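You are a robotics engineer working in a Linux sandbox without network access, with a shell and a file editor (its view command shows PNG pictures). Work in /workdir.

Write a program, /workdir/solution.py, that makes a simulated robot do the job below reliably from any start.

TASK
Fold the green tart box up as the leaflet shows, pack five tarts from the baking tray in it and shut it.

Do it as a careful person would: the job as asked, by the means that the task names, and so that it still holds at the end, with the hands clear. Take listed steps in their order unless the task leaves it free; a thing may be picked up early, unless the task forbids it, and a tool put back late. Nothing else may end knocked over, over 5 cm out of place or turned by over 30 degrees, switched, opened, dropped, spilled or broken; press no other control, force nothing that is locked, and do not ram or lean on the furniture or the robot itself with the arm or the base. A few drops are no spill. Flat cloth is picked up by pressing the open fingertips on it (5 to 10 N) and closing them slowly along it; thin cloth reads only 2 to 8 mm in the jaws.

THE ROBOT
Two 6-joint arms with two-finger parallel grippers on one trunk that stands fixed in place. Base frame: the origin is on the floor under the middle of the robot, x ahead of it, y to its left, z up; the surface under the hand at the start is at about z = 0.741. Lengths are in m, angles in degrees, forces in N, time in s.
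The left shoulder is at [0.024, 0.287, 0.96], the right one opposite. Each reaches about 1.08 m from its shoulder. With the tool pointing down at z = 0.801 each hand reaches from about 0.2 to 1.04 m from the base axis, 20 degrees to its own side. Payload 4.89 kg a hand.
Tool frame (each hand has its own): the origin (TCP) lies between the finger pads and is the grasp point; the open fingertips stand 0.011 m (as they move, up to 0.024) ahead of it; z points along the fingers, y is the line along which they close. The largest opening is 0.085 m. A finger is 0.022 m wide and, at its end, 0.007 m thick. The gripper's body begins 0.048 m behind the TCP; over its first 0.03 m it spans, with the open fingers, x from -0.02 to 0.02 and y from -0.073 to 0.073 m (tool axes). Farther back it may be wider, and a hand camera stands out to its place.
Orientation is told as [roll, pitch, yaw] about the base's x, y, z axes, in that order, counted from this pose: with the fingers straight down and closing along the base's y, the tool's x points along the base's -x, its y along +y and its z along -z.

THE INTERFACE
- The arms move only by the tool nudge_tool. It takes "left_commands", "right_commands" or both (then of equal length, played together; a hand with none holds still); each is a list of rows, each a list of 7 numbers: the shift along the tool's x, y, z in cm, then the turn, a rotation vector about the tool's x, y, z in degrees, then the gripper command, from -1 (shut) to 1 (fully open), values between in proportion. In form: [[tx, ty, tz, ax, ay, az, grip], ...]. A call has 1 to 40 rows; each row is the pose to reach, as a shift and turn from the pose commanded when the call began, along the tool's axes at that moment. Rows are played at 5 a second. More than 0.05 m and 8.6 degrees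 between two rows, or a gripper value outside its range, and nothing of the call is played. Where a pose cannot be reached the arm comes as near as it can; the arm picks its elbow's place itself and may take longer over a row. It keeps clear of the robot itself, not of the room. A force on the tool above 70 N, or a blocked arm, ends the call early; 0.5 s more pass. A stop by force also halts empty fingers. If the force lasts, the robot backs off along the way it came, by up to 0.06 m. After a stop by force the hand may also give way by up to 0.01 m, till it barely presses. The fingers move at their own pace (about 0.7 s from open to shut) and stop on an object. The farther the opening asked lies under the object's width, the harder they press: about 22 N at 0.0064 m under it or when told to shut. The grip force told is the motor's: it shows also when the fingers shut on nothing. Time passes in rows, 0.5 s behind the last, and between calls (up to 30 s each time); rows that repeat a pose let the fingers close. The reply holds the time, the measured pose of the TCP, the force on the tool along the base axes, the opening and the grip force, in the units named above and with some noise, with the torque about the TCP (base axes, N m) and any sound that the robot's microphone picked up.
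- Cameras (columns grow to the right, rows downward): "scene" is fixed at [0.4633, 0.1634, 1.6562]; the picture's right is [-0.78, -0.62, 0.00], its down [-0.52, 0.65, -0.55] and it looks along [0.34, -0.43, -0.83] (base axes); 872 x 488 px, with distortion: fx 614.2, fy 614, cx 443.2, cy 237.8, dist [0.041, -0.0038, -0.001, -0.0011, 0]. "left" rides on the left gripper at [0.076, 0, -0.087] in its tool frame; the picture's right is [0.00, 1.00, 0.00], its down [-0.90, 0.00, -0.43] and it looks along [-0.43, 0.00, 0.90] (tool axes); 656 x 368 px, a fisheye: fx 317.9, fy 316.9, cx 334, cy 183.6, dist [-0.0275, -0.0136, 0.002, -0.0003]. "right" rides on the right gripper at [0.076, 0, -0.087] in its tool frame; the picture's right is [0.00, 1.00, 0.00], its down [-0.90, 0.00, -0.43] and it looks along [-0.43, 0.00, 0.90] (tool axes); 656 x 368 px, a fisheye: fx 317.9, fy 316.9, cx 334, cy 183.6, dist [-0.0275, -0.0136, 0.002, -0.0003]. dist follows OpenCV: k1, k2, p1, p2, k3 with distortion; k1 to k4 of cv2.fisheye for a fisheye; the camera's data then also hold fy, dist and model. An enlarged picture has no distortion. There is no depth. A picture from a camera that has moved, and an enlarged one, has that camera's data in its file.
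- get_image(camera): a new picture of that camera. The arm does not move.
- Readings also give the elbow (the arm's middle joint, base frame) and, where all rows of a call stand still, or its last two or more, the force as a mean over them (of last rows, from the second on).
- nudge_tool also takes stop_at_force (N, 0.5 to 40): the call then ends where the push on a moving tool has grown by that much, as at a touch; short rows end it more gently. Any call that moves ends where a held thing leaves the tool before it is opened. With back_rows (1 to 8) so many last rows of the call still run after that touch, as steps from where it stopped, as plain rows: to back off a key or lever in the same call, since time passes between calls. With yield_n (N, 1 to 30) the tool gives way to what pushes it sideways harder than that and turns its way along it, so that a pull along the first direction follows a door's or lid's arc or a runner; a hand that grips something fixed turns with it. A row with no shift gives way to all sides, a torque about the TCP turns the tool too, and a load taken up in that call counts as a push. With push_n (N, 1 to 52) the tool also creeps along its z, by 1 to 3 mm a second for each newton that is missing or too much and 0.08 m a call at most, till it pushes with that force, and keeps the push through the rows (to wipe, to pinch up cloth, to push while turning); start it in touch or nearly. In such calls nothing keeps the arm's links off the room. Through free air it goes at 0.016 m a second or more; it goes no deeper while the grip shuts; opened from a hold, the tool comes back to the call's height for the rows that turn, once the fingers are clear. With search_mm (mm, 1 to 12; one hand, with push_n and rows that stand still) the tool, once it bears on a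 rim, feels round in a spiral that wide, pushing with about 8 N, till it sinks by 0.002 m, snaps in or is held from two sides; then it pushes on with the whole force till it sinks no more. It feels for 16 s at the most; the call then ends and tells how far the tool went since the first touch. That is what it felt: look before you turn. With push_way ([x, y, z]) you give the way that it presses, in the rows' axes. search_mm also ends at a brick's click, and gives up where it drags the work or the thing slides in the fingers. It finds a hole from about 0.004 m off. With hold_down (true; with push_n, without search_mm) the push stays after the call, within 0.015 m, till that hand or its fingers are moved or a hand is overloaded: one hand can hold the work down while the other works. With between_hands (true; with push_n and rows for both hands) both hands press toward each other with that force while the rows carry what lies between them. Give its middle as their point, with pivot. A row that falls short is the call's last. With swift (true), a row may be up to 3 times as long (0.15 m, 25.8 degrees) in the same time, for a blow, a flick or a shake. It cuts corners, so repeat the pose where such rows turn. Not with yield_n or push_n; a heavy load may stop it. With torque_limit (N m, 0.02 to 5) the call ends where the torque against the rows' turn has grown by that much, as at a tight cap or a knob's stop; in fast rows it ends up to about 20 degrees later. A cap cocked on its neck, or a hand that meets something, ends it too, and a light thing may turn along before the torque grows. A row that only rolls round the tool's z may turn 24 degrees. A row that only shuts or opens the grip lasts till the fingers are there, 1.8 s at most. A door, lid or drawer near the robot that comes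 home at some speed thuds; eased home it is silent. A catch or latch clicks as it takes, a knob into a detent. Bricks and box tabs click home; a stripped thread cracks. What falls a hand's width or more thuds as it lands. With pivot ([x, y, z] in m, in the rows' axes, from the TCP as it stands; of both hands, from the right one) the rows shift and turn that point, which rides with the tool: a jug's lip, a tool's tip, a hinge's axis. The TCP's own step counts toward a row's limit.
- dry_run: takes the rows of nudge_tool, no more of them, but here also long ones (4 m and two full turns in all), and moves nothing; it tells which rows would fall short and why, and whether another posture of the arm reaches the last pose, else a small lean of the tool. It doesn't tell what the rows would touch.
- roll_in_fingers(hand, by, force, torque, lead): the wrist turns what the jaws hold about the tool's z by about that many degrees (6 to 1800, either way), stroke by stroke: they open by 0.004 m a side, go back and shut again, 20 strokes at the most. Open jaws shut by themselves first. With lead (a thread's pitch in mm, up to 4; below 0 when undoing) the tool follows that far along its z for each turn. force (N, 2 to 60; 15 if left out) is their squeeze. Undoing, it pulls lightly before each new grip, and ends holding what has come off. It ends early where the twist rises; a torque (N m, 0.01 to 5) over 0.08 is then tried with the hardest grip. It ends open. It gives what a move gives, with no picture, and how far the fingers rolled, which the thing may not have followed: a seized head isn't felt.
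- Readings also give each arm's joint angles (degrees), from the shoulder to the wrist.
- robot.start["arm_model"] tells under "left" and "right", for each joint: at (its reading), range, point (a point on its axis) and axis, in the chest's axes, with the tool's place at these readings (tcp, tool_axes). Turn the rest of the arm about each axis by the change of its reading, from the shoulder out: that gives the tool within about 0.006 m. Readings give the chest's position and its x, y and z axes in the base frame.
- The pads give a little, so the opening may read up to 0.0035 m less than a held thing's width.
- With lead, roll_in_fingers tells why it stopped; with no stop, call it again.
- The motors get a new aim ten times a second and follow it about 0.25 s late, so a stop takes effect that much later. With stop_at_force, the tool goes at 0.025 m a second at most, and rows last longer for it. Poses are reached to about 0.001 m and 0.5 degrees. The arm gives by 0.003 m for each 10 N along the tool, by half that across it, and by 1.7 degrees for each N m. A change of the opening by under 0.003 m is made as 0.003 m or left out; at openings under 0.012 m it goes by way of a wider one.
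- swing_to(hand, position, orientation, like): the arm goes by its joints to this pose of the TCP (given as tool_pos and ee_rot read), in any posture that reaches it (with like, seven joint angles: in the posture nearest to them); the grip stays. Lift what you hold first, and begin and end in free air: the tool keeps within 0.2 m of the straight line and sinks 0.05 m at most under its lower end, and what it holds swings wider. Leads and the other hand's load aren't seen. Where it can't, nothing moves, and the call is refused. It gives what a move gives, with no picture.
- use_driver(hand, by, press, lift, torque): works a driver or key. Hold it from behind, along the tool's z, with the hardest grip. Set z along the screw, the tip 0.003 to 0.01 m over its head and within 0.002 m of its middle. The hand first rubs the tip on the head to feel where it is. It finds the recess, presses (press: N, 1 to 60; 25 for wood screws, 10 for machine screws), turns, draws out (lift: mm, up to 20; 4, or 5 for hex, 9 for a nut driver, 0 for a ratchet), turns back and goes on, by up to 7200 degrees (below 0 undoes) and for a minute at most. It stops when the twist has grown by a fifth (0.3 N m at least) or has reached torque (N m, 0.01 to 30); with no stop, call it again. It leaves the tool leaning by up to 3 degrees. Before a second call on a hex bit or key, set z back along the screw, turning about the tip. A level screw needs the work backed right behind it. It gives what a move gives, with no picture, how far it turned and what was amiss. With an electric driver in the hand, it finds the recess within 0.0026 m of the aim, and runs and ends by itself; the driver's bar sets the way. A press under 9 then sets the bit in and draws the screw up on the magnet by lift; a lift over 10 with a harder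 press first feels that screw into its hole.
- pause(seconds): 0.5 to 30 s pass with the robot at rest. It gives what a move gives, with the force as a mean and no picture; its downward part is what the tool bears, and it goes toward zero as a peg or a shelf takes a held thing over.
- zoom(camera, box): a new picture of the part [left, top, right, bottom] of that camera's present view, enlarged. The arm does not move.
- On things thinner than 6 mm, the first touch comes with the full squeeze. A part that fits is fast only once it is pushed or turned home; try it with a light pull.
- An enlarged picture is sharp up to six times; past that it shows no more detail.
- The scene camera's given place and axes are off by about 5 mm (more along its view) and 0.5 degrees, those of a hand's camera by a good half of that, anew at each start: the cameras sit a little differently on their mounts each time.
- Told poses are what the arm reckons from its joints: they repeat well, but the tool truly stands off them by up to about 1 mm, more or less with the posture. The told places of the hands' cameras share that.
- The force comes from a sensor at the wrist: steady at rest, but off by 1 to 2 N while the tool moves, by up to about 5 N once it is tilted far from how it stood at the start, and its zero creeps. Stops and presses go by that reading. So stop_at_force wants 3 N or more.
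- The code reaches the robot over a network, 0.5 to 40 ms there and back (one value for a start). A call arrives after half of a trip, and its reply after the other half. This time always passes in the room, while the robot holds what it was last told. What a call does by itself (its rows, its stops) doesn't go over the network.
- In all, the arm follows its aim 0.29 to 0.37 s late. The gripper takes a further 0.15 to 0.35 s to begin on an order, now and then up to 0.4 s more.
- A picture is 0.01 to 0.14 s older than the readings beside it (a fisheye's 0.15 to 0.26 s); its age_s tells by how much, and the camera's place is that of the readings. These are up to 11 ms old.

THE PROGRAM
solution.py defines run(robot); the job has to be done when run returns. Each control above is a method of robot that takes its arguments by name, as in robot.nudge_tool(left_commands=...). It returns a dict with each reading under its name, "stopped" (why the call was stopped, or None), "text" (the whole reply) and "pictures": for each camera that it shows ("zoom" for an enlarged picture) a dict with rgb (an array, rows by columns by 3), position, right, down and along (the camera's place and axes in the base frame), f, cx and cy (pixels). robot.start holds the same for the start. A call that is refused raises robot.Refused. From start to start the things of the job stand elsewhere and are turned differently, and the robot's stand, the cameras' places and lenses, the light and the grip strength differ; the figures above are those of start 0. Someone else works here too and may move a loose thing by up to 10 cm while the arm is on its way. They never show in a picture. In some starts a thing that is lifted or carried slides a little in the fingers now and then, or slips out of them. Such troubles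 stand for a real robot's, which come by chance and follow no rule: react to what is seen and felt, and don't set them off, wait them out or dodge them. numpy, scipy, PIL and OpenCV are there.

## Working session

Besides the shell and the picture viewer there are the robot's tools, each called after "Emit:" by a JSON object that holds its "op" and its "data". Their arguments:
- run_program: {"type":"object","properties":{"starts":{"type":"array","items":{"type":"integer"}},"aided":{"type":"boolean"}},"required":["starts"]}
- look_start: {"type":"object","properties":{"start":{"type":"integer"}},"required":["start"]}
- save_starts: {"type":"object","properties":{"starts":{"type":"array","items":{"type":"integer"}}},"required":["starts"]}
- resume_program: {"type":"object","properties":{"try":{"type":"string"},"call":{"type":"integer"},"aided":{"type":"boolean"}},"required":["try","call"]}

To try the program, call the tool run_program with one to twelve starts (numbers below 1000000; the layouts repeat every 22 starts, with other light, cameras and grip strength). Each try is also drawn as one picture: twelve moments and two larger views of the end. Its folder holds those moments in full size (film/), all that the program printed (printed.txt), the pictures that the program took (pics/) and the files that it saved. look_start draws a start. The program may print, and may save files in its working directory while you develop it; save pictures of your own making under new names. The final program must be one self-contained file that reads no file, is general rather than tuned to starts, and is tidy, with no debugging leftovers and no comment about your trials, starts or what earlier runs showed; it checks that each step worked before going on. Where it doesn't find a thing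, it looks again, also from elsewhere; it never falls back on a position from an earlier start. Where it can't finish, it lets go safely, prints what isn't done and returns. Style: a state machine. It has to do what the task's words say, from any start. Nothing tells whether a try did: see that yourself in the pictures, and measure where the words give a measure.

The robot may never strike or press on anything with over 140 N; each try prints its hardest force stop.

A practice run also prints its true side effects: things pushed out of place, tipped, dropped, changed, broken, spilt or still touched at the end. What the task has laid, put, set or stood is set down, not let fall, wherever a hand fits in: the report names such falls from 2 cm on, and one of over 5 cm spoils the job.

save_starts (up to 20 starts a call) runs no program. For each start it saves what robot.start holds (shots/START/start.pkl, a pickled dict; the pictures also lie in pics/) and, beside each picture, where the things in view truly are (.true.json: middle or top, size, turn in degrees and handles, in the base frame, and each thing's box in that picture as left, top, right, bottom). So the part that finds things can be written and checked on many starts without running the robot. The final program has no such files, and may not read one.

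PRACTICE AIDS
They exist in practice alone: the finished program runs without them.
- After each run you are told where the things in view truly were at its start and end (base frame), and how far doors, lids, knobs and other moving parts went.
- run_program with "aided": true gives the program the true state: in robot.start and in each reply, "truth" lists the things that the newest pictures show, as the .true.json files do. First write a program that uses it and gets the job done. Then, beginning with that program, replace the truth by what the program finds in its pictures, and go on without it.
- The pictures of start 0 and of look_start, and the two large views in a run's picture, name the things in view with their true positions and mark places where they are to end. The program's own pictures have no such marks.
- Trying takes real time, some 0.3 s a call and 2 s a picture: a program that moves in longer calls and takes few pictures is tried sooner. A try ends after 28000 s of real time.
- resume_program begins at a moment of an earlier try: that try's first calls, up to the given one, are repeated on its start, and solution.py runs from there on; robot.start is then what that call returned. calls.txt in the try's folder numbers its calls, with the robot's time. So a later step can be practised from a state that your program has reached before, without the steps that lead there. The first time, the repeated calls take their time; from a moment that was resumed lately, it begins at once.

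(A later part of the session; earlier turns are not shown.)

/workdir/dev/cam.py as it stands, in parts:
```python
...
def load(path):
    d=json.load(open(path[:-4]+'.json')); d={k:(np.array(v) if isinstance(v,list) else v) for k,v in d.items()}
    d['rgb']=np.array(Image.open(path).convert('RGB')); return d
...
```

```bash
cd /workdir; ls; ls runs | tail -5
```

```text
dev
pics
runs
shots
solution.py
start0
032_start8
033_start8
034_start8
035_start8
036_start8
```

```bash
cd /workdir; cat dev/base.py; echo ------; cat dev/e.py; echo -----; cat dev/e_upto_fw.py
```

```text
import numpy as np, time, pickle, os
from scipy.spatial.transform import Rotation as Rot
import cv2
R0 = np.diag([-1., 1., -1.])
def rot_from(rpy): return Rot.from_euler('xyz', rpy, degrees=True).as_matrix() @ R0
def rpy_of(R): return Rot.from_matrix(R @ R0.T).as_euler('xyz', degrees=True)
def RV(axis, deg): 
    a=np.array(axis,float); return Rot.from_rotvec(a/np.linalg.norm(a)*np.radians(deg)).as_matrix()
np.set_printoptions(precision=4, suppress=True, linewidth=200)
class Rig:
    def __init__(s, robot):
        s.r = robot; s.last = robot.start; s.cmd = {}; s.grip = {}
        for h in ('left', 'right'):
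            s.sync(h); s.grip[h] = float(np.clip(s.last[h+'_opening']/0.0425-1,-1,1))
    def meas(s, h): return np.array(s.last[h+'_tool_pos']), rot_from(s.last[h+'_ee_rot'])
    def sync(s, h): s.cmd[h] = s.meas(h)
    def force(s,h): return np.array(s.last[h+'_ft_force'])
    def go(s, h, way, step=0.04, turn=8, **kw):
        p, R = s.cmd[h]; g = s.grip[h]; seq = []
        for w in way:
            q, Q = np.array(w[0], float), w[1]
            g1 = g if len(w) < 3 else w[2]
            rv = Rot.from_matrix(R.T @ Q).as_rotvec()
            n = max(1, int(np.ceil(max(np.linalg.norm(q-p)/step, np.degrees(np.linalg.norm(rv))/turn))))
            for i in range(1, n+1): seq.append((p+(q-p)*i/n, R @ Rot.from_rotvec(rv*i/n).as_matrix(), g+(g1-g)*i/n))
            p, R, g = q, Q, g1
        for k in range(0, len(seq), 40):
            p0, Q0 = s.cmd[h]; part = seq[k:k+40]
            rows = [[*map(float, Q0.T @ (p-p0)*100), *map(float, Rot.from_matrix(Q0.T @ R).as_rotvec(degrees=True)), float(g)] for p, R, g in part]
            s.last = s.r.nudge_tool(**{h+'_commands': rows}, **kw)
            s.cmd[h] = part[-1][:2]; s.grip[h] = part[-1][2]
            if not s.last['stopped'] and 'push_n' not in kw and np.linalg.norm(s.meas(h)[0]-s.cmd[h][0])>0.03+0.0006*np.linalg.norm(s.force(h)): print('SHORT',s.last['text'][:300],'...',s.last['text'][-300:]); raise RuntimeError('short')
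            if s.last['stopped'] or 'push_n' in kw:
                s.sync(h); 
                if s.last['stopped']:
                    if 'as was asked' not in s.last['stopped'] and 'held thing' not in s.last['stopped']: print('STOP', h, s.last['stopped']); raise RuntimeError('stop')
                    return s.last['stopped']
def U(v): v=np.array(v,float); return v/np.linalg.norm(v)
def frame(z,x=None,y=None):
    z=U(z)
    if x is not None: y=U(np.cross(z,x)); x=np.cross(y,z)
    else: x=U(np.cross(y,z)); y=np.cross(z,x)
    return np.stack([x,y,z],1)
AB={'right side':'RS','left side':'LS','right front ear':'RF','left front ear':'LF','right back ear':'RB','left back ear':'LB','front wall':'FW','wall top':'WT','inner wall':'IW','back wall':'BW','lid':'LID','right lid wing':'RW','left lid wing':'LW','lid flap':'FL'}
def angs(r): return {AB[t['name'][15:]]:t['now'] for t in r.get('truth',[]) if 'now' in t}
def boxof(r):
    for t in r.get('truth',[]):
        if t['name']=='green tart box': return t
def show(tag,g,r=None):
    r=r or g.last; b=boxof(r)
    print(tag,'t=%.0f'%g.last['clock'],' '.join(f'{k}{v:.0f}' for k,v in angs(r).items() if abs(v)>=0.5), b and (b['centre'],b['yaw'],b['tilt']),'FL',g.last['left_ft_force'],'FR',g.last['right_ft_force'], g.last.get('sound',''))
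def project(pic,P):
    d=np.asarray(P,float)-pic['position']
    x,y,z=d@pic['right'],d@pic['down'],d@pic['along']
    k=pic.get('dist'); 
    if pic.get('model')=='fisheye':
        r=np.hypot(x,y)+1e-12; t=np.arctan2(r,z); t2=t*t
        s=t*(1+t2*(k[0]+t2*(k[1]+t2*(k[2]+t2*k[3]))))/r; u,v=x*s,y*s
    else:
        z=np.maximum(z,1e-4);u,v=x/z,y/z
        if k is not None:
            r2=u*u+v*v; s=1+r2*(k[0]+r2*(k[1]+r2*k[4]))
            u,v=u*s+2*k[2]*u*v+k[3]*(r2+2*u*u), v*s+k[2]*(r2+2*v*v)+2*k[3]*u*v
    return np.stack([pic['f']*u+pic['cx'],pic.get('fy',pic['f'])*v+pic['cy']],-1)

def campose(g,cam):
    pic=dict(g.pics[cam])
    if cam!='scene':
        p,R=g.meas(cam); pic.update(position=p+R@[0.076,0,-0.087],right=R[:,1],down=R@[-0.9026,0,-0.4305],along=R@[-0.4305,0,0.9026])
    return pic
def zoomat(g,cam,P,half):
    if not hasattr(g,'pics'): g.pics=dict(g.r.start['pictures'])
    if cam not in g.pics: g.pics[cam]=g.r.get_image(camera=cam)['pictures'][cam]
    pic=campose(g,cam); u,v=project(pic,P); H,Wd=pic['rgb'].shape[:2]
    u=int(np.clip(u,half,Wd-half)); v=int(np.clip(v,half,H-half))
    return g.r.zoom(camera=cam,box=[u-half,v-half,u+half,v+half])
sin=lambda a: np.sin(np.radians(a)); cos=lambda a: np.cos(np.radians(a))
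PIV={'RS':(86.5,0),'LS':(-86.5,0),'FW':(0,-91.5),'BW':(0,91.5)}
def tipz(w): return -33.0+np.sqrt(57.15**2-(w/2-5.2)**2)   # finger tip z (mm) at opening w (mm)
class Dev(Rig):
    def __init__(s,robot,zt=None):
        Rig.__init__(s,robot); s.A={}; s.zt=zt; s.pics=dict(robot.start.get('pictures',{})); s.upd()
    def upd(s,r=None):
        r=r or s.last; b=boxof(r); s.A.update(angs(r))
        if b is None: print('no box'); return
        if s.zt is None: s.zt=b['centre'][2]-0.002
        P=[(0,0)];Q=[b['centre'][:2]]
        for t in r['truth']:
            k=AB.get(t['name'][15:])
            if k in PIV: P.append(PIV[k]);Q.append(t['pivot'][:2])
        P=np.array(P)/1000;Q=np.array(Q); yaw=b['yaw']
        if len(P)>3:
            a=(P-P.mean(0))@[1,1j];q=(Q-Q.mean(0))@[1,1j]; yaw=np.degrees(np.angle((q*a.conj()).sum()))
        s.yaw=yaw%360; s.Rb=RV([0,0,1],yaw); s.c=np.r_[Q.mean(0)-s.Rb[:2,:2]@P.mean(0),s.zt]
    def W(s,*p): return s.c+s.Rb@np.array(p,float)/1000
    def P(s,p,R,w=0,off=(0,0,0)):
        R=s.Rb@R; return (s.W(*p)-R@(np.array(off)+[0,0,tipz(max(w,0))])/1000,R,float(np.clip(w/42.5-1,-1,1)))
    def at(s,h,off=(0,0,0)):
        p,R=s.meas(h); return s.Rb.T@(p-s.c+R@(np.array(off)+[0,0,tipz(s.last[h+'_opening']*1000)])/1000)*1000
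    def rep(s,tag,h='right',off=(0,0,0),keys=None):
        s.A.update(angs(s.last)); b=boxof(s.last); a=angs(s.last)
        d='' if b is None else ' box%s %d t%d'%(np.round(s.Rb.T@(b['centre']-s.c)*1000).astype(int),(b['yaw']-s.yaw+180.5)%360//1-180,b['tilt'])
        snd=[v for k,v in s.last.items() if 'sound' in k or 'heard' in k]
        print(tag,'#%d'%s.r.n,'F',np.round(s.Rb.T@s.last.get(h+'_mean force',s.force(h)),1),'at',np.round(s.at(h,off),1),'w%.1f'%(s.last[h+'_opening']*1000),' '.join(f'{k}{v:.0f}' for k,v in sorted(a.items()) if (k in keys if keys else abs(v)>=1))+d,*snd)
    def hold(s,h,p,R,w=0,F=30,high=120):
        s.go(h,[s.P((p[0],p[1],high),R,w)]*2+[s.P((p[0],p[1],18),R,w)])
        s.go(h,[s.P((p[0],p[1],0),R,w)],stop_at_force=5,step=0.003)
        s.go(h,[s.cmd[h]]*4,push_n=F,push_way=list(map(float,s.cmd[h][1].T@[0,0,-1])),hold_down=True)
    def up(s,h,dz=0.12):
        p,R=s.cmd[h]
        for k in range(3):
            if not s.go(h,[(s.cmd[h][0]+[0,0,0.012],R),(p+[0,0,dz],R)],step=0.025): break
        s.sync(h)
class Count:
    def __init__(s,r,n=0): s._r=r; s.n=n; s.start=r.start; s.Refused=r.Refused
    def __getattr__(s,k):
        f=getattr(s._r,k)
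        def call(**kw):
            s.n+=1; return f(**kw)
        return call
def drag(g,xy,yaw):
    R=frame([0,0,-1],x=[1,0,0])
    g.go('right',[g.P((0,40,100),R,85),g.P((0,40,15),R,85)])
    g.go('right',[g.P((0,40,0),R,85)],stop_at_force=5,step=0.003)
    z=g.at('right')[2]
    g.c[:2]=xy; g.Rb=RV([0,0,1],yaw); g.yaw=yaw
    g.go('right',[g.cmd['right']]*6+[g.P((0,40,z),R,85)],push_n=10,step=0.01,turn=3); g.rep('drag')
    g.up('right'); g.upd()

def fingers(w):
    P=[]
    for x,y,z0,z1 in ((11,6.5,0,37.5),(8.5,12.3,6.5,37.5),(14,14,37.5,60)):
        for z in np.arange(z0,z1,1.5):
            for a in np.linspace(-1,1,7):
                for s in (-1,1): P+= [(a*x,s*(y+w/2),-z),(s*x,a*(y+w/2),-z)]
    return np.array(P)
def against(H,e,t,n,r,u,L,span,R,w=0):
    p=H+r*e+u*t; Q=fingers(w)@R.T+p-H
    ok=(Q@e<L)&(Q@t>span[0])&(Q@t<span[1])
    return p-n*((Q[ok]@n).max()+1.5)
V=frame([0,0,-1],x=[0,1,0]); VX=frame([0,0,-1],x=[1,0,0])
def flapup(g,H,e,L,top,key,h='right',R=None,rest=0):
    """H hinge point (box mm), e outward unit dir, L length"""
    e=np.array([*e,0.]); H=np.array([*H,0.])
    if R is None: R=V if abs(e[0])>0.5 else VX
    off=R.T@(-e); off[2]=0; off=tuple(off/np.linalg.norm(off)*6.5); K=(key,)
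    T=lambda x,z: g.P(H+x*e+[0,0,z],R,0,off)
    for att in range(3):
        g.go(h,[T(L+5,70)]*2+[T(L+5,7)])
        st=g.go(h,[T(L+5,-3)]*2,step=0.001,stop_at_force=3); z0=g.at(h,off)[2]; g.rep('table',h,off,K)
        if not st: z0=(-1.5,1.3,0)[att]
        g.go(h,[T(L+4,z0+0.3)]*2)
        g.go(h,[T(L-9,z0)],step=0.001,stop_at_force=4); g.rep('edge',h,off,K); x0=(g.at(h,off)-H)@e
        C=lambda a,r,dx=0,dz=0: T(x0-L+r*cos(a)+1.5*sin(a)+dx,max(z0+1+r*sin(a)-1.5*cos(a)+dz,z0+0.7 if dz else -9))
        g.go(h,[C(-1,L-3.5),C(-1,L-4.5)]+[C(a,L-min(6.5,4.5+a/5)) for a in range(3,46,5)]); g.rep('45',h,off,K)
        if np.linalg.norm(g.force(h))>4: break
    else: raise RuntimeError('no lift')
    g.go(h,[C(30,L-5),C(22,L-1),C(18,L+5),C(15,L+12),C(2,L+12)],step=0.008)
    g.go(h,[C(a,np.interp(a,[15,60],[L-4,L-1]),5.8,-14) for a in range(10,91,5)]); g.rep('90',h,off,K)
    def O(a):
        k=np.interp(a,[120,145],[1,0]); return C(a,L-8,5.8*k,-6.5*k)
    path=[O(a) for a in np.linspace(90,top,13)]
    g.go(h,path+path[-1:]*27); g.rep('over',h,off,K)
    g.go(h,[O(a) for a in np.linspace(top,65,9)]+[T(30,100)]); g.rep('rel',h,off,K)
def ear(g,sx,sy,top,h='right',R=V,a0=-55):
    s=g.A[('RS','LS')[sx<0]]
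    up=np.array([sx*cos(s),0,sin(s)]); inw=np.array([-sx*sin(s),0,cos(s)]); out=np.array([0,sy,0]); H=np.array([sx*86.5,sy*88.2,1.5])
    def T(a,dz=0): return g.P(against(H,cos(a)*out+sin(a)*inw,up,-sin(a)*out+cos(a)*inw,40,24,59,(3,49),R)+[0,0,dz],R)
    g.go(h,[T(a0,80),T(a0)])
    g.go(h,[T(a) for a in range(a0,91,9)]); g.rep('ear90',h)
    g.go(h,[T(a) for a in np.linspace(95,top,12)]+[T(top)]*2); g.rep('ear',h)
    g.go(h,[T(a) for a in np.linspace(top,70,8)]+[T(70,80)]); g.rep('rel',h)
def reach(h,p,R):
    sg=1 if h=='left' else -1; d=p-0.242*R[:,2]-[0.06,0.42*sg,0.96]
    az=np.arctan2(d[1],d[0])+sg*np.arcsin(0.134/np.hypot(d[0],d[1])); u=np.array([np.cos(az),np.sin(az),0]); n=np.array([-u[1],u[0],0])
    d=d-0.1*U(np.cross(R[:,2],n)); return 0.817-np.hypot(d@u,d[2])
------
def run(robot):
    g=Dev(Count(robot,116),0.7418); K=('BW','LID','FL','RW','LW')
    g.up('right',0.1); g.go('right',[g.P((0,200,250),VX)]); g.upd()
    l=np.array([0,cos(30),sin(30)]); O=np.array([0,-93,0]); RR=frame(-l,x=[1,0,0]); n=np.array([0,-sin(30),cos(30)])
    g.go('right',[g.P(O+500*l,RR,60)])
    RG=frame([-sin(20),0,-cos(20)],x=[1,0,0])
    def G(p,w,z=25):
        Q=RV([1,0,0],p); return g.P(O+Q@([0,-88.2,z]-O),Q@RG,w)
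    g.go('left',[G(0,40,100),G(0,40),G(0,0),G(0,0)]); g.rep('grip','left',keys=K)
    g.go('left',[G(p,0) for p in range(0,31,3)]); g.rep('pitch','left',keys=K)
    g.r.get_image(camera='right')
    g.go('right',[g.P(O+393*l-5*n,RR,60),g.P(O+393*l,RR,0),g.P(O+393*l,RR,0)],step=0.02); g.rep('rgrip',keys=K)
    g.go('left',[G(30,40),G(30,40),G(30,40,120)]); g.rep('lrel','left',keys=K)
    def LID(p,a,dz=0):
        Q=RV([1,0,0],p); H=O+Q@([0,91.5,1.5]-O); d=np.array([0,cos(a),sin(a)]); return g.P(H+208.5*d+[0,0,dz],frame(-d,x=[1,0,0]),0)
    g.go('right',[LID(30-a,30+a,2) for a in range(0,31,5)]+[LID(0,a,2) for a in range(60,91,5)]+[LID(0,90,2)]); g.rep('up',keys=K)
    g.go('right',[g.cmd['right']]*10,push_n=12,hold_down=True); g.rep('press',keys=K); g.upd()
    g.r.get_image(camera='right')
    sx=1
    R=frame([-sx*0.58,0.58,-0.57],x=[0,0,1]); H=np.array([sx*81.7,91.5,0]); out=np.array([sx,0,0]); inw=np.array([0,-1,0]); up=np.array([0,0,1])
    def T(a,d=0): return g.P(against(H,cos(a)*out+sin(a)*inw,up,-sin(a)*out+cos(a)*inw,27,150,42.3,(100,200),R)-d*R[:,2],R)
    g.go('left',[T(-15,150),T(-15,60),T(-15)])
    for a0,a1 in ((-10,20),(20,45),(45,90),(90,135),(135,165)):
        g.go('left',[T(a) for a in np.linspace(a0,a1,7)]+[T(a1)]*(25 if a1>150 else 1)); g.rep('wing%d'%a1,'left',keys=K)
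    g.go('left',[T(a) for a in np.linspace(165,70,10)]+[T(70,150)]); g.rep('rel','left',keys=K)
    g.r.get_image(camera='right')
-----
def run(robot):
    g=Dev(Count(robot),0.7418)
    drag(g,(0.735,-0.21),183)
    RL=frame([0,sin(40),-cos(40)],x=[0,-1,0])
    g.go('right',[g.P((100,120,150),VX)])
    g.hold('left',(-30,-10),RL,50,F=35); g.upd()
    flapup(g,(86.5,20),(1,0),51,162,'RS')
    g.go('right',[g.P((100,120,150),VX),g.P((-100,120,150),VX)]); g.up('left',0.04)
    g.hold('left',(30,-10),RL,50,F=35,high=40); g.upd()
    flapup(g,(-86.5,20),(-1,0),51,162,'LS')
    g.up('left',0.04); g.hold('left',(0,-60),RL,50,F=20,high=40); g.upd()
    ear(g,-1,1,155); ear(g,1,1,155)
    g.up('left'); 
    RE=frame([-0.3,0.3,-1],x=[1,-1,0]); g.go('left',[g.P((0,-170,150),RE)])
    RH=frame([0,-sin(35),-cos(35)],x=[0,1,0])
    g.hold('right',(0,45),RH,0,F=20); g.upd()
    ear(g,-1,-1,155,'left',RE); ear(g,1,-1,155,'left',RE)
    RF=frame([0,sin(40),-cos(40)],x=[0,1,0])
    g.up('right',0.09)
    g.go('left',[g.P((45,-230,150),VX),g.P((45,-230,120),RF)]); g.rep('L','left')
    RG=frame([0,-sin(20),-cos(20)],x=[0,1,0])
    g.go('right',[g.P((88,20,90),RG,50),g.P((88,20,20),RG,50),g.P((86.5,20,20),RG,20),g.P((86.5,20,20),RG,0),g.P((86.5,20,20),RG,0)]); g.rep('grip')
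    g.go('right',[g.P((86.5-4,20,60),RG,0)],step=0.01); g.rep('lift')
    g.go('left',[g.P((45,-230,2),RF,0,(-11,0,0)),g.P((45,-203,2),RF,0,(-11,0,0))]); g.rep('under','left',(11,0,0))
    g.go('right',[g.P((86.5,20,30),RG,0),g.P((90,20,30),RG,50),g.P((90,20,30),RG,50)],step=0.01); g.rep('down')
    g.up('right',0.06); g.upd()
    g.hold('right',(0,30),RH,40,F=25,high=90); g.rep('held'); g.upd()
    def C(a,r,R=RF): return g.P((45,-91.5-r*cos(a)-1.5*sin(a),1.5+r*sin(a)-1.5*cos(a)),R,0,(11,0,0))
    g.go('left',[C(a,r) for a,r in ((20,92),(35,80),(50,65),(70,44),(85,40),(90,40))],step=0.008); g.rep('fw','left',(11,0,0))
    g.go('left',[C(60,60),C(30,80),g.P((45,-220,60),RF),g.P((0,-220,80),VX)]); g.rep('rel','left')
```

```bash
cd /workdir; ls start0/pics pics shots/8 shots/8/pics runs/036_start8 runs/036_start8/*/; for r in 029 030 031 033 034; do echo "== $r"; sed -n '/^def run/,$p' runs/${r}_start8/solution.py; done
```

```text
pics:

runs/036_start8:
calls.txt
film
film.png
pics
printed.txt
solution.py

runs/036_start8/film/:
00_278s.png
01_278s.png
02_294s.png
03_294s.png
04_294s.png
05_311s.png
06_311s.png
07_327s.png
08_327s.png
09_327s.png
10_331s.png
11_331s.png

runs/036_start8/pics/:
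163_right.json
163_right.png
168_right.json
168_right.png
178_right.json
178_right.png

shots/8:
pics
start.pkl

shots/8/pics:
000_left.json
000_left.png
000_left.true.json
000_right.json
000_right.png
000_right.true.json
000_scene.json
000_scene.png
000_scene.true.json

start0/pics:
000_left.json
000_left.png
000_right.json
000_right.png
000_scene.json
000_scene.png
== 029
def run(robot):
    g=Dev(Count(robot,75),0.7418); K=('FW','WT','IW','RS','LS','RF','LF')
    RN=frame([0,sin(25),-cos(25)],x=[0,-1,0])
    for sx in (-1,1):
        g.go('left',[g.P((0,-220,110),RN) if sx<0 else g.P((0,-50,110),RN),g.P((sx*120,-50,110),RN),g.P((sx*120,-50,35),RN),g.P((sx*92,-50,35),RN),g.P((sx*92,-50,35),RN)]); g.rep('nudge','left',keys=K)
        g.go('left',[g.P((sx*110,-50,35),RN)],step=0.004)
        g.go('left',[g.P((sx*110,-50,110),RN)]); g.rep('rel','left',keys=K)
    w=44; off=(0,-(w/2+6.5),0)
    def T(y,z): return g.P((0,y,z),VX,w,off)
    g.go('left',[T(-195,110),T(-195,80),T(-185,55)])
    g.go('left',[T(-150,62),T(-125,75),T(-105,85),T(-97,88)],step=0.006); g.rep('fw','left',off,K)
    for a in (15,30,45,60,75,90):
        g.go('left',[T(-91.5+36*sin(a)-1.5*cos(a),52.5+36*cos(a)+1.5*sin(a))],step=0.005); g.rep('wt%d'%a,'left',off,K)
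    for z in (47,40,33,26,20):
        g.go('left',[T(-56-(54-z)*0.2,z)],step=0.004); g.rep('dn%d'%z,'left',off,K)
    for w,y in ((24,-87),(12,-88),(0,-88)):
        g.go('left',[g.P((0,y,20),VX,w)]*3,step=0.004); g.rep('w%d'%w,'left',(0,0,0),K)
    g.go('left',[g.P((0,-88,20),VX,44)]*3); g.up('left',0.1); g.rep('rel','left',off,K)
== 030
def run(robot):
    g=Dev(Count(robot,75),0.7418); K=('FW','WT','IW','RS','LS','RF','LF')
    RN=frame([-0.3,0.5,-1],x=[0,-1,0])
    for sx in (-1,1):
        g.go('left',[g.P((0,-220,110),RN) if sx<0 else g.P((0,-50,110),RN),g.P((sx*120,-50,110),RN),g.P((sx*120,-50,35),RN),g.P((sx*92-3,-50,35),RN),g.P((sx*92-3,-50,35),RN)]); g.rep('nudge','left',keys=K)
        g.go('left',[g.P((sx*110,-50,35),RN)],step=0.004)
        g.go('left',[g.P((sx*110,-50,110),RN)]); g.rep('rel','left',keys=K)
    w=44; off=(0,-(w/2+6.5),0)
    def T(y,z): return g.P((0,y,z),VX,w,off)
    g.go('left',[T(-195,110),T(-195,80),T(-185,55)])
    g.go('left',[T(-150,62),T(-125,75),T(-105,85),T(-97,88)],step=0.006); g.rep('fw','left',off,K)
    for a in (15,30,45,60,75,90):
        g.go('left',[T(-91.5+36*sin(a)-1.5*cos(a),52.5+36*cos(a)+1.5*sin(a))],step=0.005); g.rep('wt%d'%a,'left',off,K)
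    for z in (47,40,33,26,20):
        g.go('left',[T(-56-(54-z)*0.2,z)],step=0.004); g.rep('dn%d'%z,'left',off,K)
    for w,y in ((24,-87),(12,-88),(0,-88)):
        g.go('left',[g.P((0,y,20),VX,w)]*3,step=0.004); g.rep('w%d'%w,'left',(0,0,0),K)
    g.go('left',[g.P((0,-88,20),VX,44)]*3); g.up('left',0.1); g.rep('rel','left',off,K)
== 031
def run(robot):
    g=Dev(Count(robot,81),0.7418); K=('FW','WT','IW','RS','LS','RF','LF')
    w=0
    def T(y,z,t,c): return g.P((0,y,z),frame([0,sin(t),-cos(t)],x=[0,-1,0]),w,(-11*c,0,0))
    g.go('left',[T(-195,120,15,1),T(-195,80,15,1),T(-185,55,15,1)])
    g.go('left',[T(-150,62,15,1),T(-125,75,15,1),T(-105,85,15,1),T(-95,90,15,1)],step=0.006); g.rep('fw','left',(-11,0,0),K)
    for a in (30,60,90):
        g.go('left',[T(-91.5+44*sin(b)-1.5*cos(b),52.5+44*cos(b)+1.5*sin(b),15-b/6,1) for b in (a-20,a-10,a)],step=0.005); g.rep('wt%d'%a,'left',(-11,0,0),K)
    for a,r in ((0,22),(15,28),(30,33),(45,35),(60,35),(70,35),(80,35),(85,35),(90,35),(95,35),(100,35)):
        g.go('left',[T(-84.7+r*cos(a)+1.5*sin(a),52.5-r*sin(a)+1.5*cos(a),-a/20,-1)]*2,step=0.004); g.rep('iw%d'%a,'left',(11,0,0),K)
    g.go('left',[T(-65,20,0,-1),T(-50,50,0,-1),T(-60,120,0,-1)],step=0.01); g.rep('rel','left',(11,0,0),K)
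== 033
def run(robot):
    g=Dev(Count(robot,102),0.7418); K=('FW','WT','IW','RS','LS')
    w=0
    def T(y,z,t,c=-1): return g.P((0,y,z),frame([0,sin(t),-cos(t)],x=[0,-1,0]),w,(-11*c,0,0))
    g.rep('hold')
    p,R=g.cmd['left']
    for d in (2,4,6,8,10,12,14):
        g.go('left',[(p+g.Rb@[0,-d/1000,0],R)]*2,step=0.004); g.rep('iw%d'%d,'left',(11,0,0),K)
        if 'click' in g.last['text']: print([l for l in g.last['text'].split('\n') if 'click' in l], g.last.keys()); break
    g.rep('hold')
    g.go('left',[T(-60,20,0),T(-50,50,0),T(-60,120,0)],step=0.01); g.rep('rel','left',(11,0,0),K)
== 034
def run(robot):
    g=Dev(Count(robot,110),0.7418); K=('FW','WT','IW','RS','LS')
    R=frame([-0.2,0.3,-1],x=[0,-1,0])
    g.go('left',[g.P((0,-88,120),R),g.P((0,-88,65),R)])
    g.go('left',[g.P((0,-88,45),R)],stop_at_force=5,step=0.002); g.rep('touch','left',keys=K)
    for F in (15,30,45):
        g.go('left',[g.cmd['left']]*15,push_n=F,push_way=list(map(float,g.cmd['left'][1].T@[0,0,-1])),hold_down=True); g.rep('press','left',keys=K)
        print([l for l in g.last['text'].split('\n') if not l.startswith(('left','right','chest','clock'))])
    g.up('left',0.08); g.rep('rel','left',keys=K)
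    g.up('right',0.1); g.go('right',[g.P((100,330,150),V)]); g.upd()
    RL=frame([0,sin(45),-cos(45)],x=[0,1,0])
    g.go('left',[g.P((0,-50,150),VX),g.P((0,0,150),RL)])
    g.hold('left',(-30,175),RL,50,F=40); g.upd()
    flapup(g,(81.7,265),(1,0),42.3,150,'RW')
    g.go('right',[g.P((100,330,150),V),g.P((-100,330,150),V)]); g.up('left',0.04)
    g.hold('left',(30,175),RL,50,F=40,high=40); g.upd()
    flapup(g,(-81.7,265),(-1,0),42.3,150,'LW')
    g.go('right',[g.P((0,360,120),VX)])
    flapup(g,(0,315.6),(0,1),42.5,175,'FL')
    g.rep('end')
```

View /workdir/start0/pics/000_scene.png

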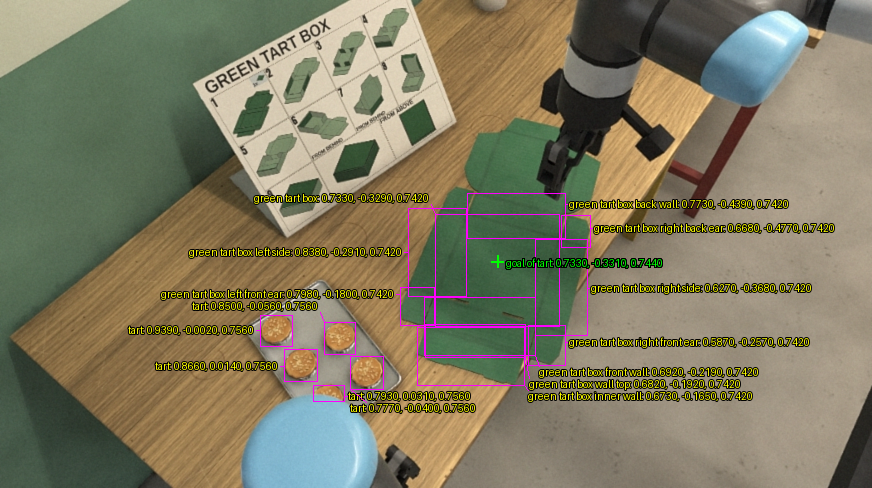

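View /workdir/runs/036_start8/film.png

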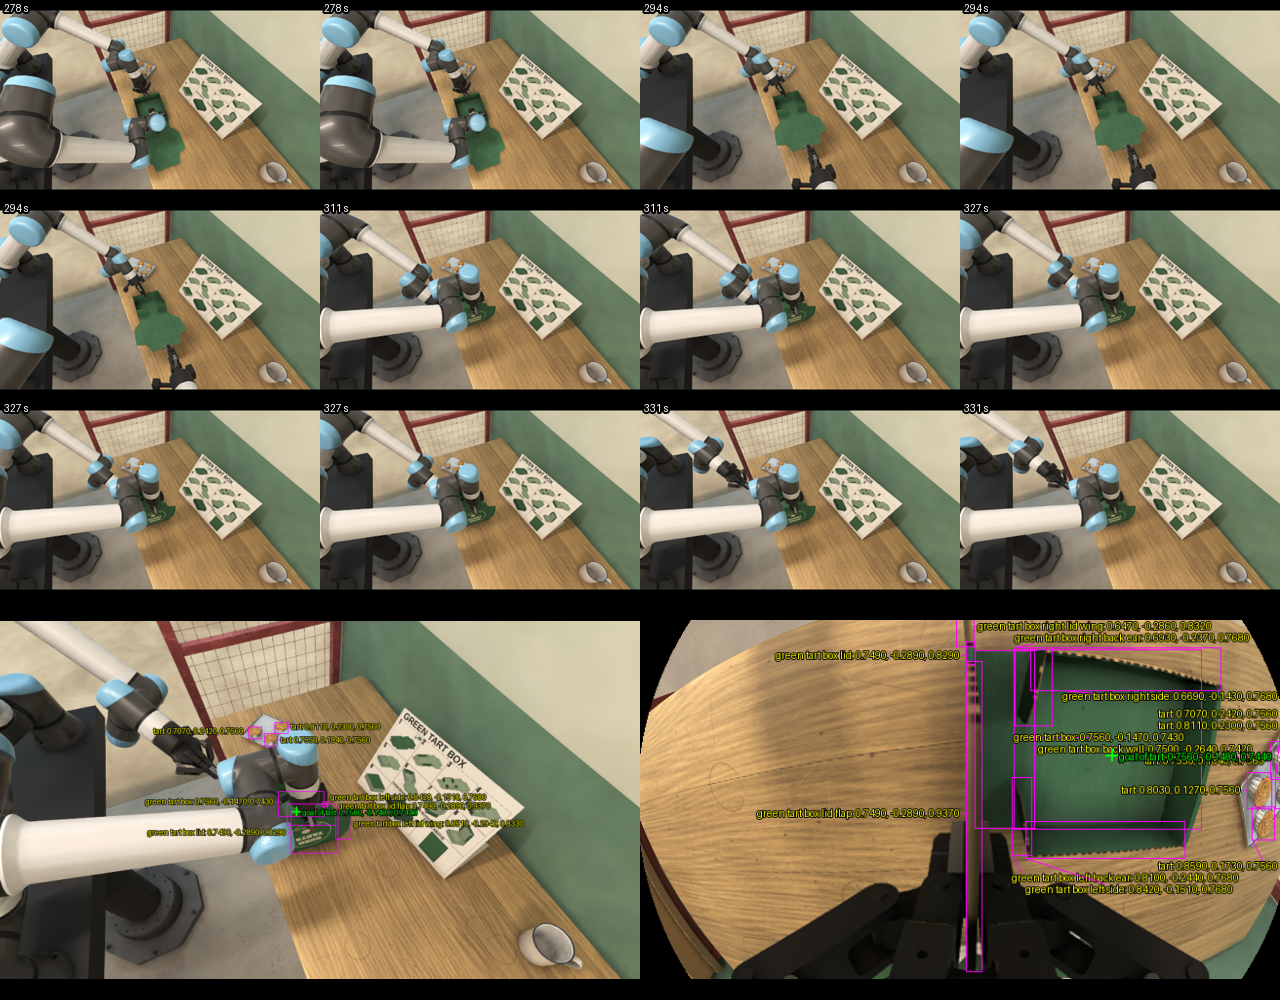

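```bash
cd /workdir; cat runs/036_start8/printed.txt; ls runs/00[2-4]*/pics | head -40; python3 -c "
import json
for t in json.load(open('shots/8/pics/000_scene.true.json')): print(t)
" | cut -c1-420
```

```text
grip #120 F [-0.8 -0.1  0.2] at [ -1.2 -88.4  24.1] w9.7 BW0 FL0 LID-0 RW0 box[-1  0  1] 0 t0
pitch #121 F [ 0.1  0.6 -0.7] at [  -0.7 -101.5   22.6] w9.7 BW-3 FL0 LID-1 RW0 box[  0 -13  45] 0 t29
rgrip #123 F [ 1.7 -0.3  0.7] at [ -0.2 246.5 195.8] w2.8 FL-0 LID0 LW0 RW0 box[  0 -13  46] 1 t29
lrel #124 F [ 0.5  0.6 -0.7] at [  -1.2 -148.6  105.3] w40.5 BW0 FL-0 LID0 LW0 RW0 box[ -1 -12  46] 0 t30
up #125 F [ 0.1  0.5 -0.1] at [ -0.4  91.2 212.6] w2.8 FL1 LID68 LW0 RW0 box[ -3 -47  18] 0 t11
press #126 F [-0.2  0.2  0.4] at [ -1.1  91.2 165.2] w2.8 FL1 LID82 LW0 RW0 box[ -4 -51   1] 0 t0
wing20 #129 F [ 0.2  0.9 -1.5] at [113.8 105.5 149. ] w0.0 BW-0 FL0 LID90 LW0 RW-4 box[0 0 1] 1 t0
wing45 #130 F [ 0.3  1.2 -1.3] at [108.9  82.5 149.2] w0.0 BW-0 FL0 LID90 LW0 RW-4 box[0 0 1] 1 t0
wing90 #131 F [ 0.3  1.  -1.4] at [ 91.4  64.9 148.8] w0.0 BW-0 FL0 LID90 LW0 RW-4 box[0 0 1] 1 t0
wing135 #132 F [ 0.3  0.9 -1.1] at [ 67.   67.1 148.7] w0.0 BW-0 FL0 LID90 LW0 RW-4 box[0 0 1] 0 t0
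wing165 #133 F [ 0.1  0.9 -1.4] at [ 57.   75.  149.4] w0.0 BW-0 FL0 LID90 LW0 RW-4 box[0 0 1] 0 t0
rel #134 F [-0.1  1.3 -1.4] at [188.5 -16.2 235. ] w0.0 BW-0 FL0 LID90 LW0 RW-4 box[0 0 1] 0 t0
runs/002_start0/pics:
000_left.json
000_left.png
000_right.json
000_right.png
000_scene.json
000_scene.png
001_zoom.json
001_zoom.png
002_zoom.json
002_zoom.png
003_zoom.json
003_zoom.png
004_zoom.json
004_zoom.png
005_zoom.json
005_zoom.png

runs/003_start5/pics:
000_left.json
000_left.png
000_right.json
000_right.png
000_scene.json
000_scene.png
002_right.json
002_right.png
003_zoom.json
003_zoom.png
004_zoom.json
004_zoom.png
006_right.json
006_right.png
007_zoom.json
007_zoom.png
008_zoom.json
008_zoom.png
011_right.json
011_right.png
012_zoom.json
time_s
things
```

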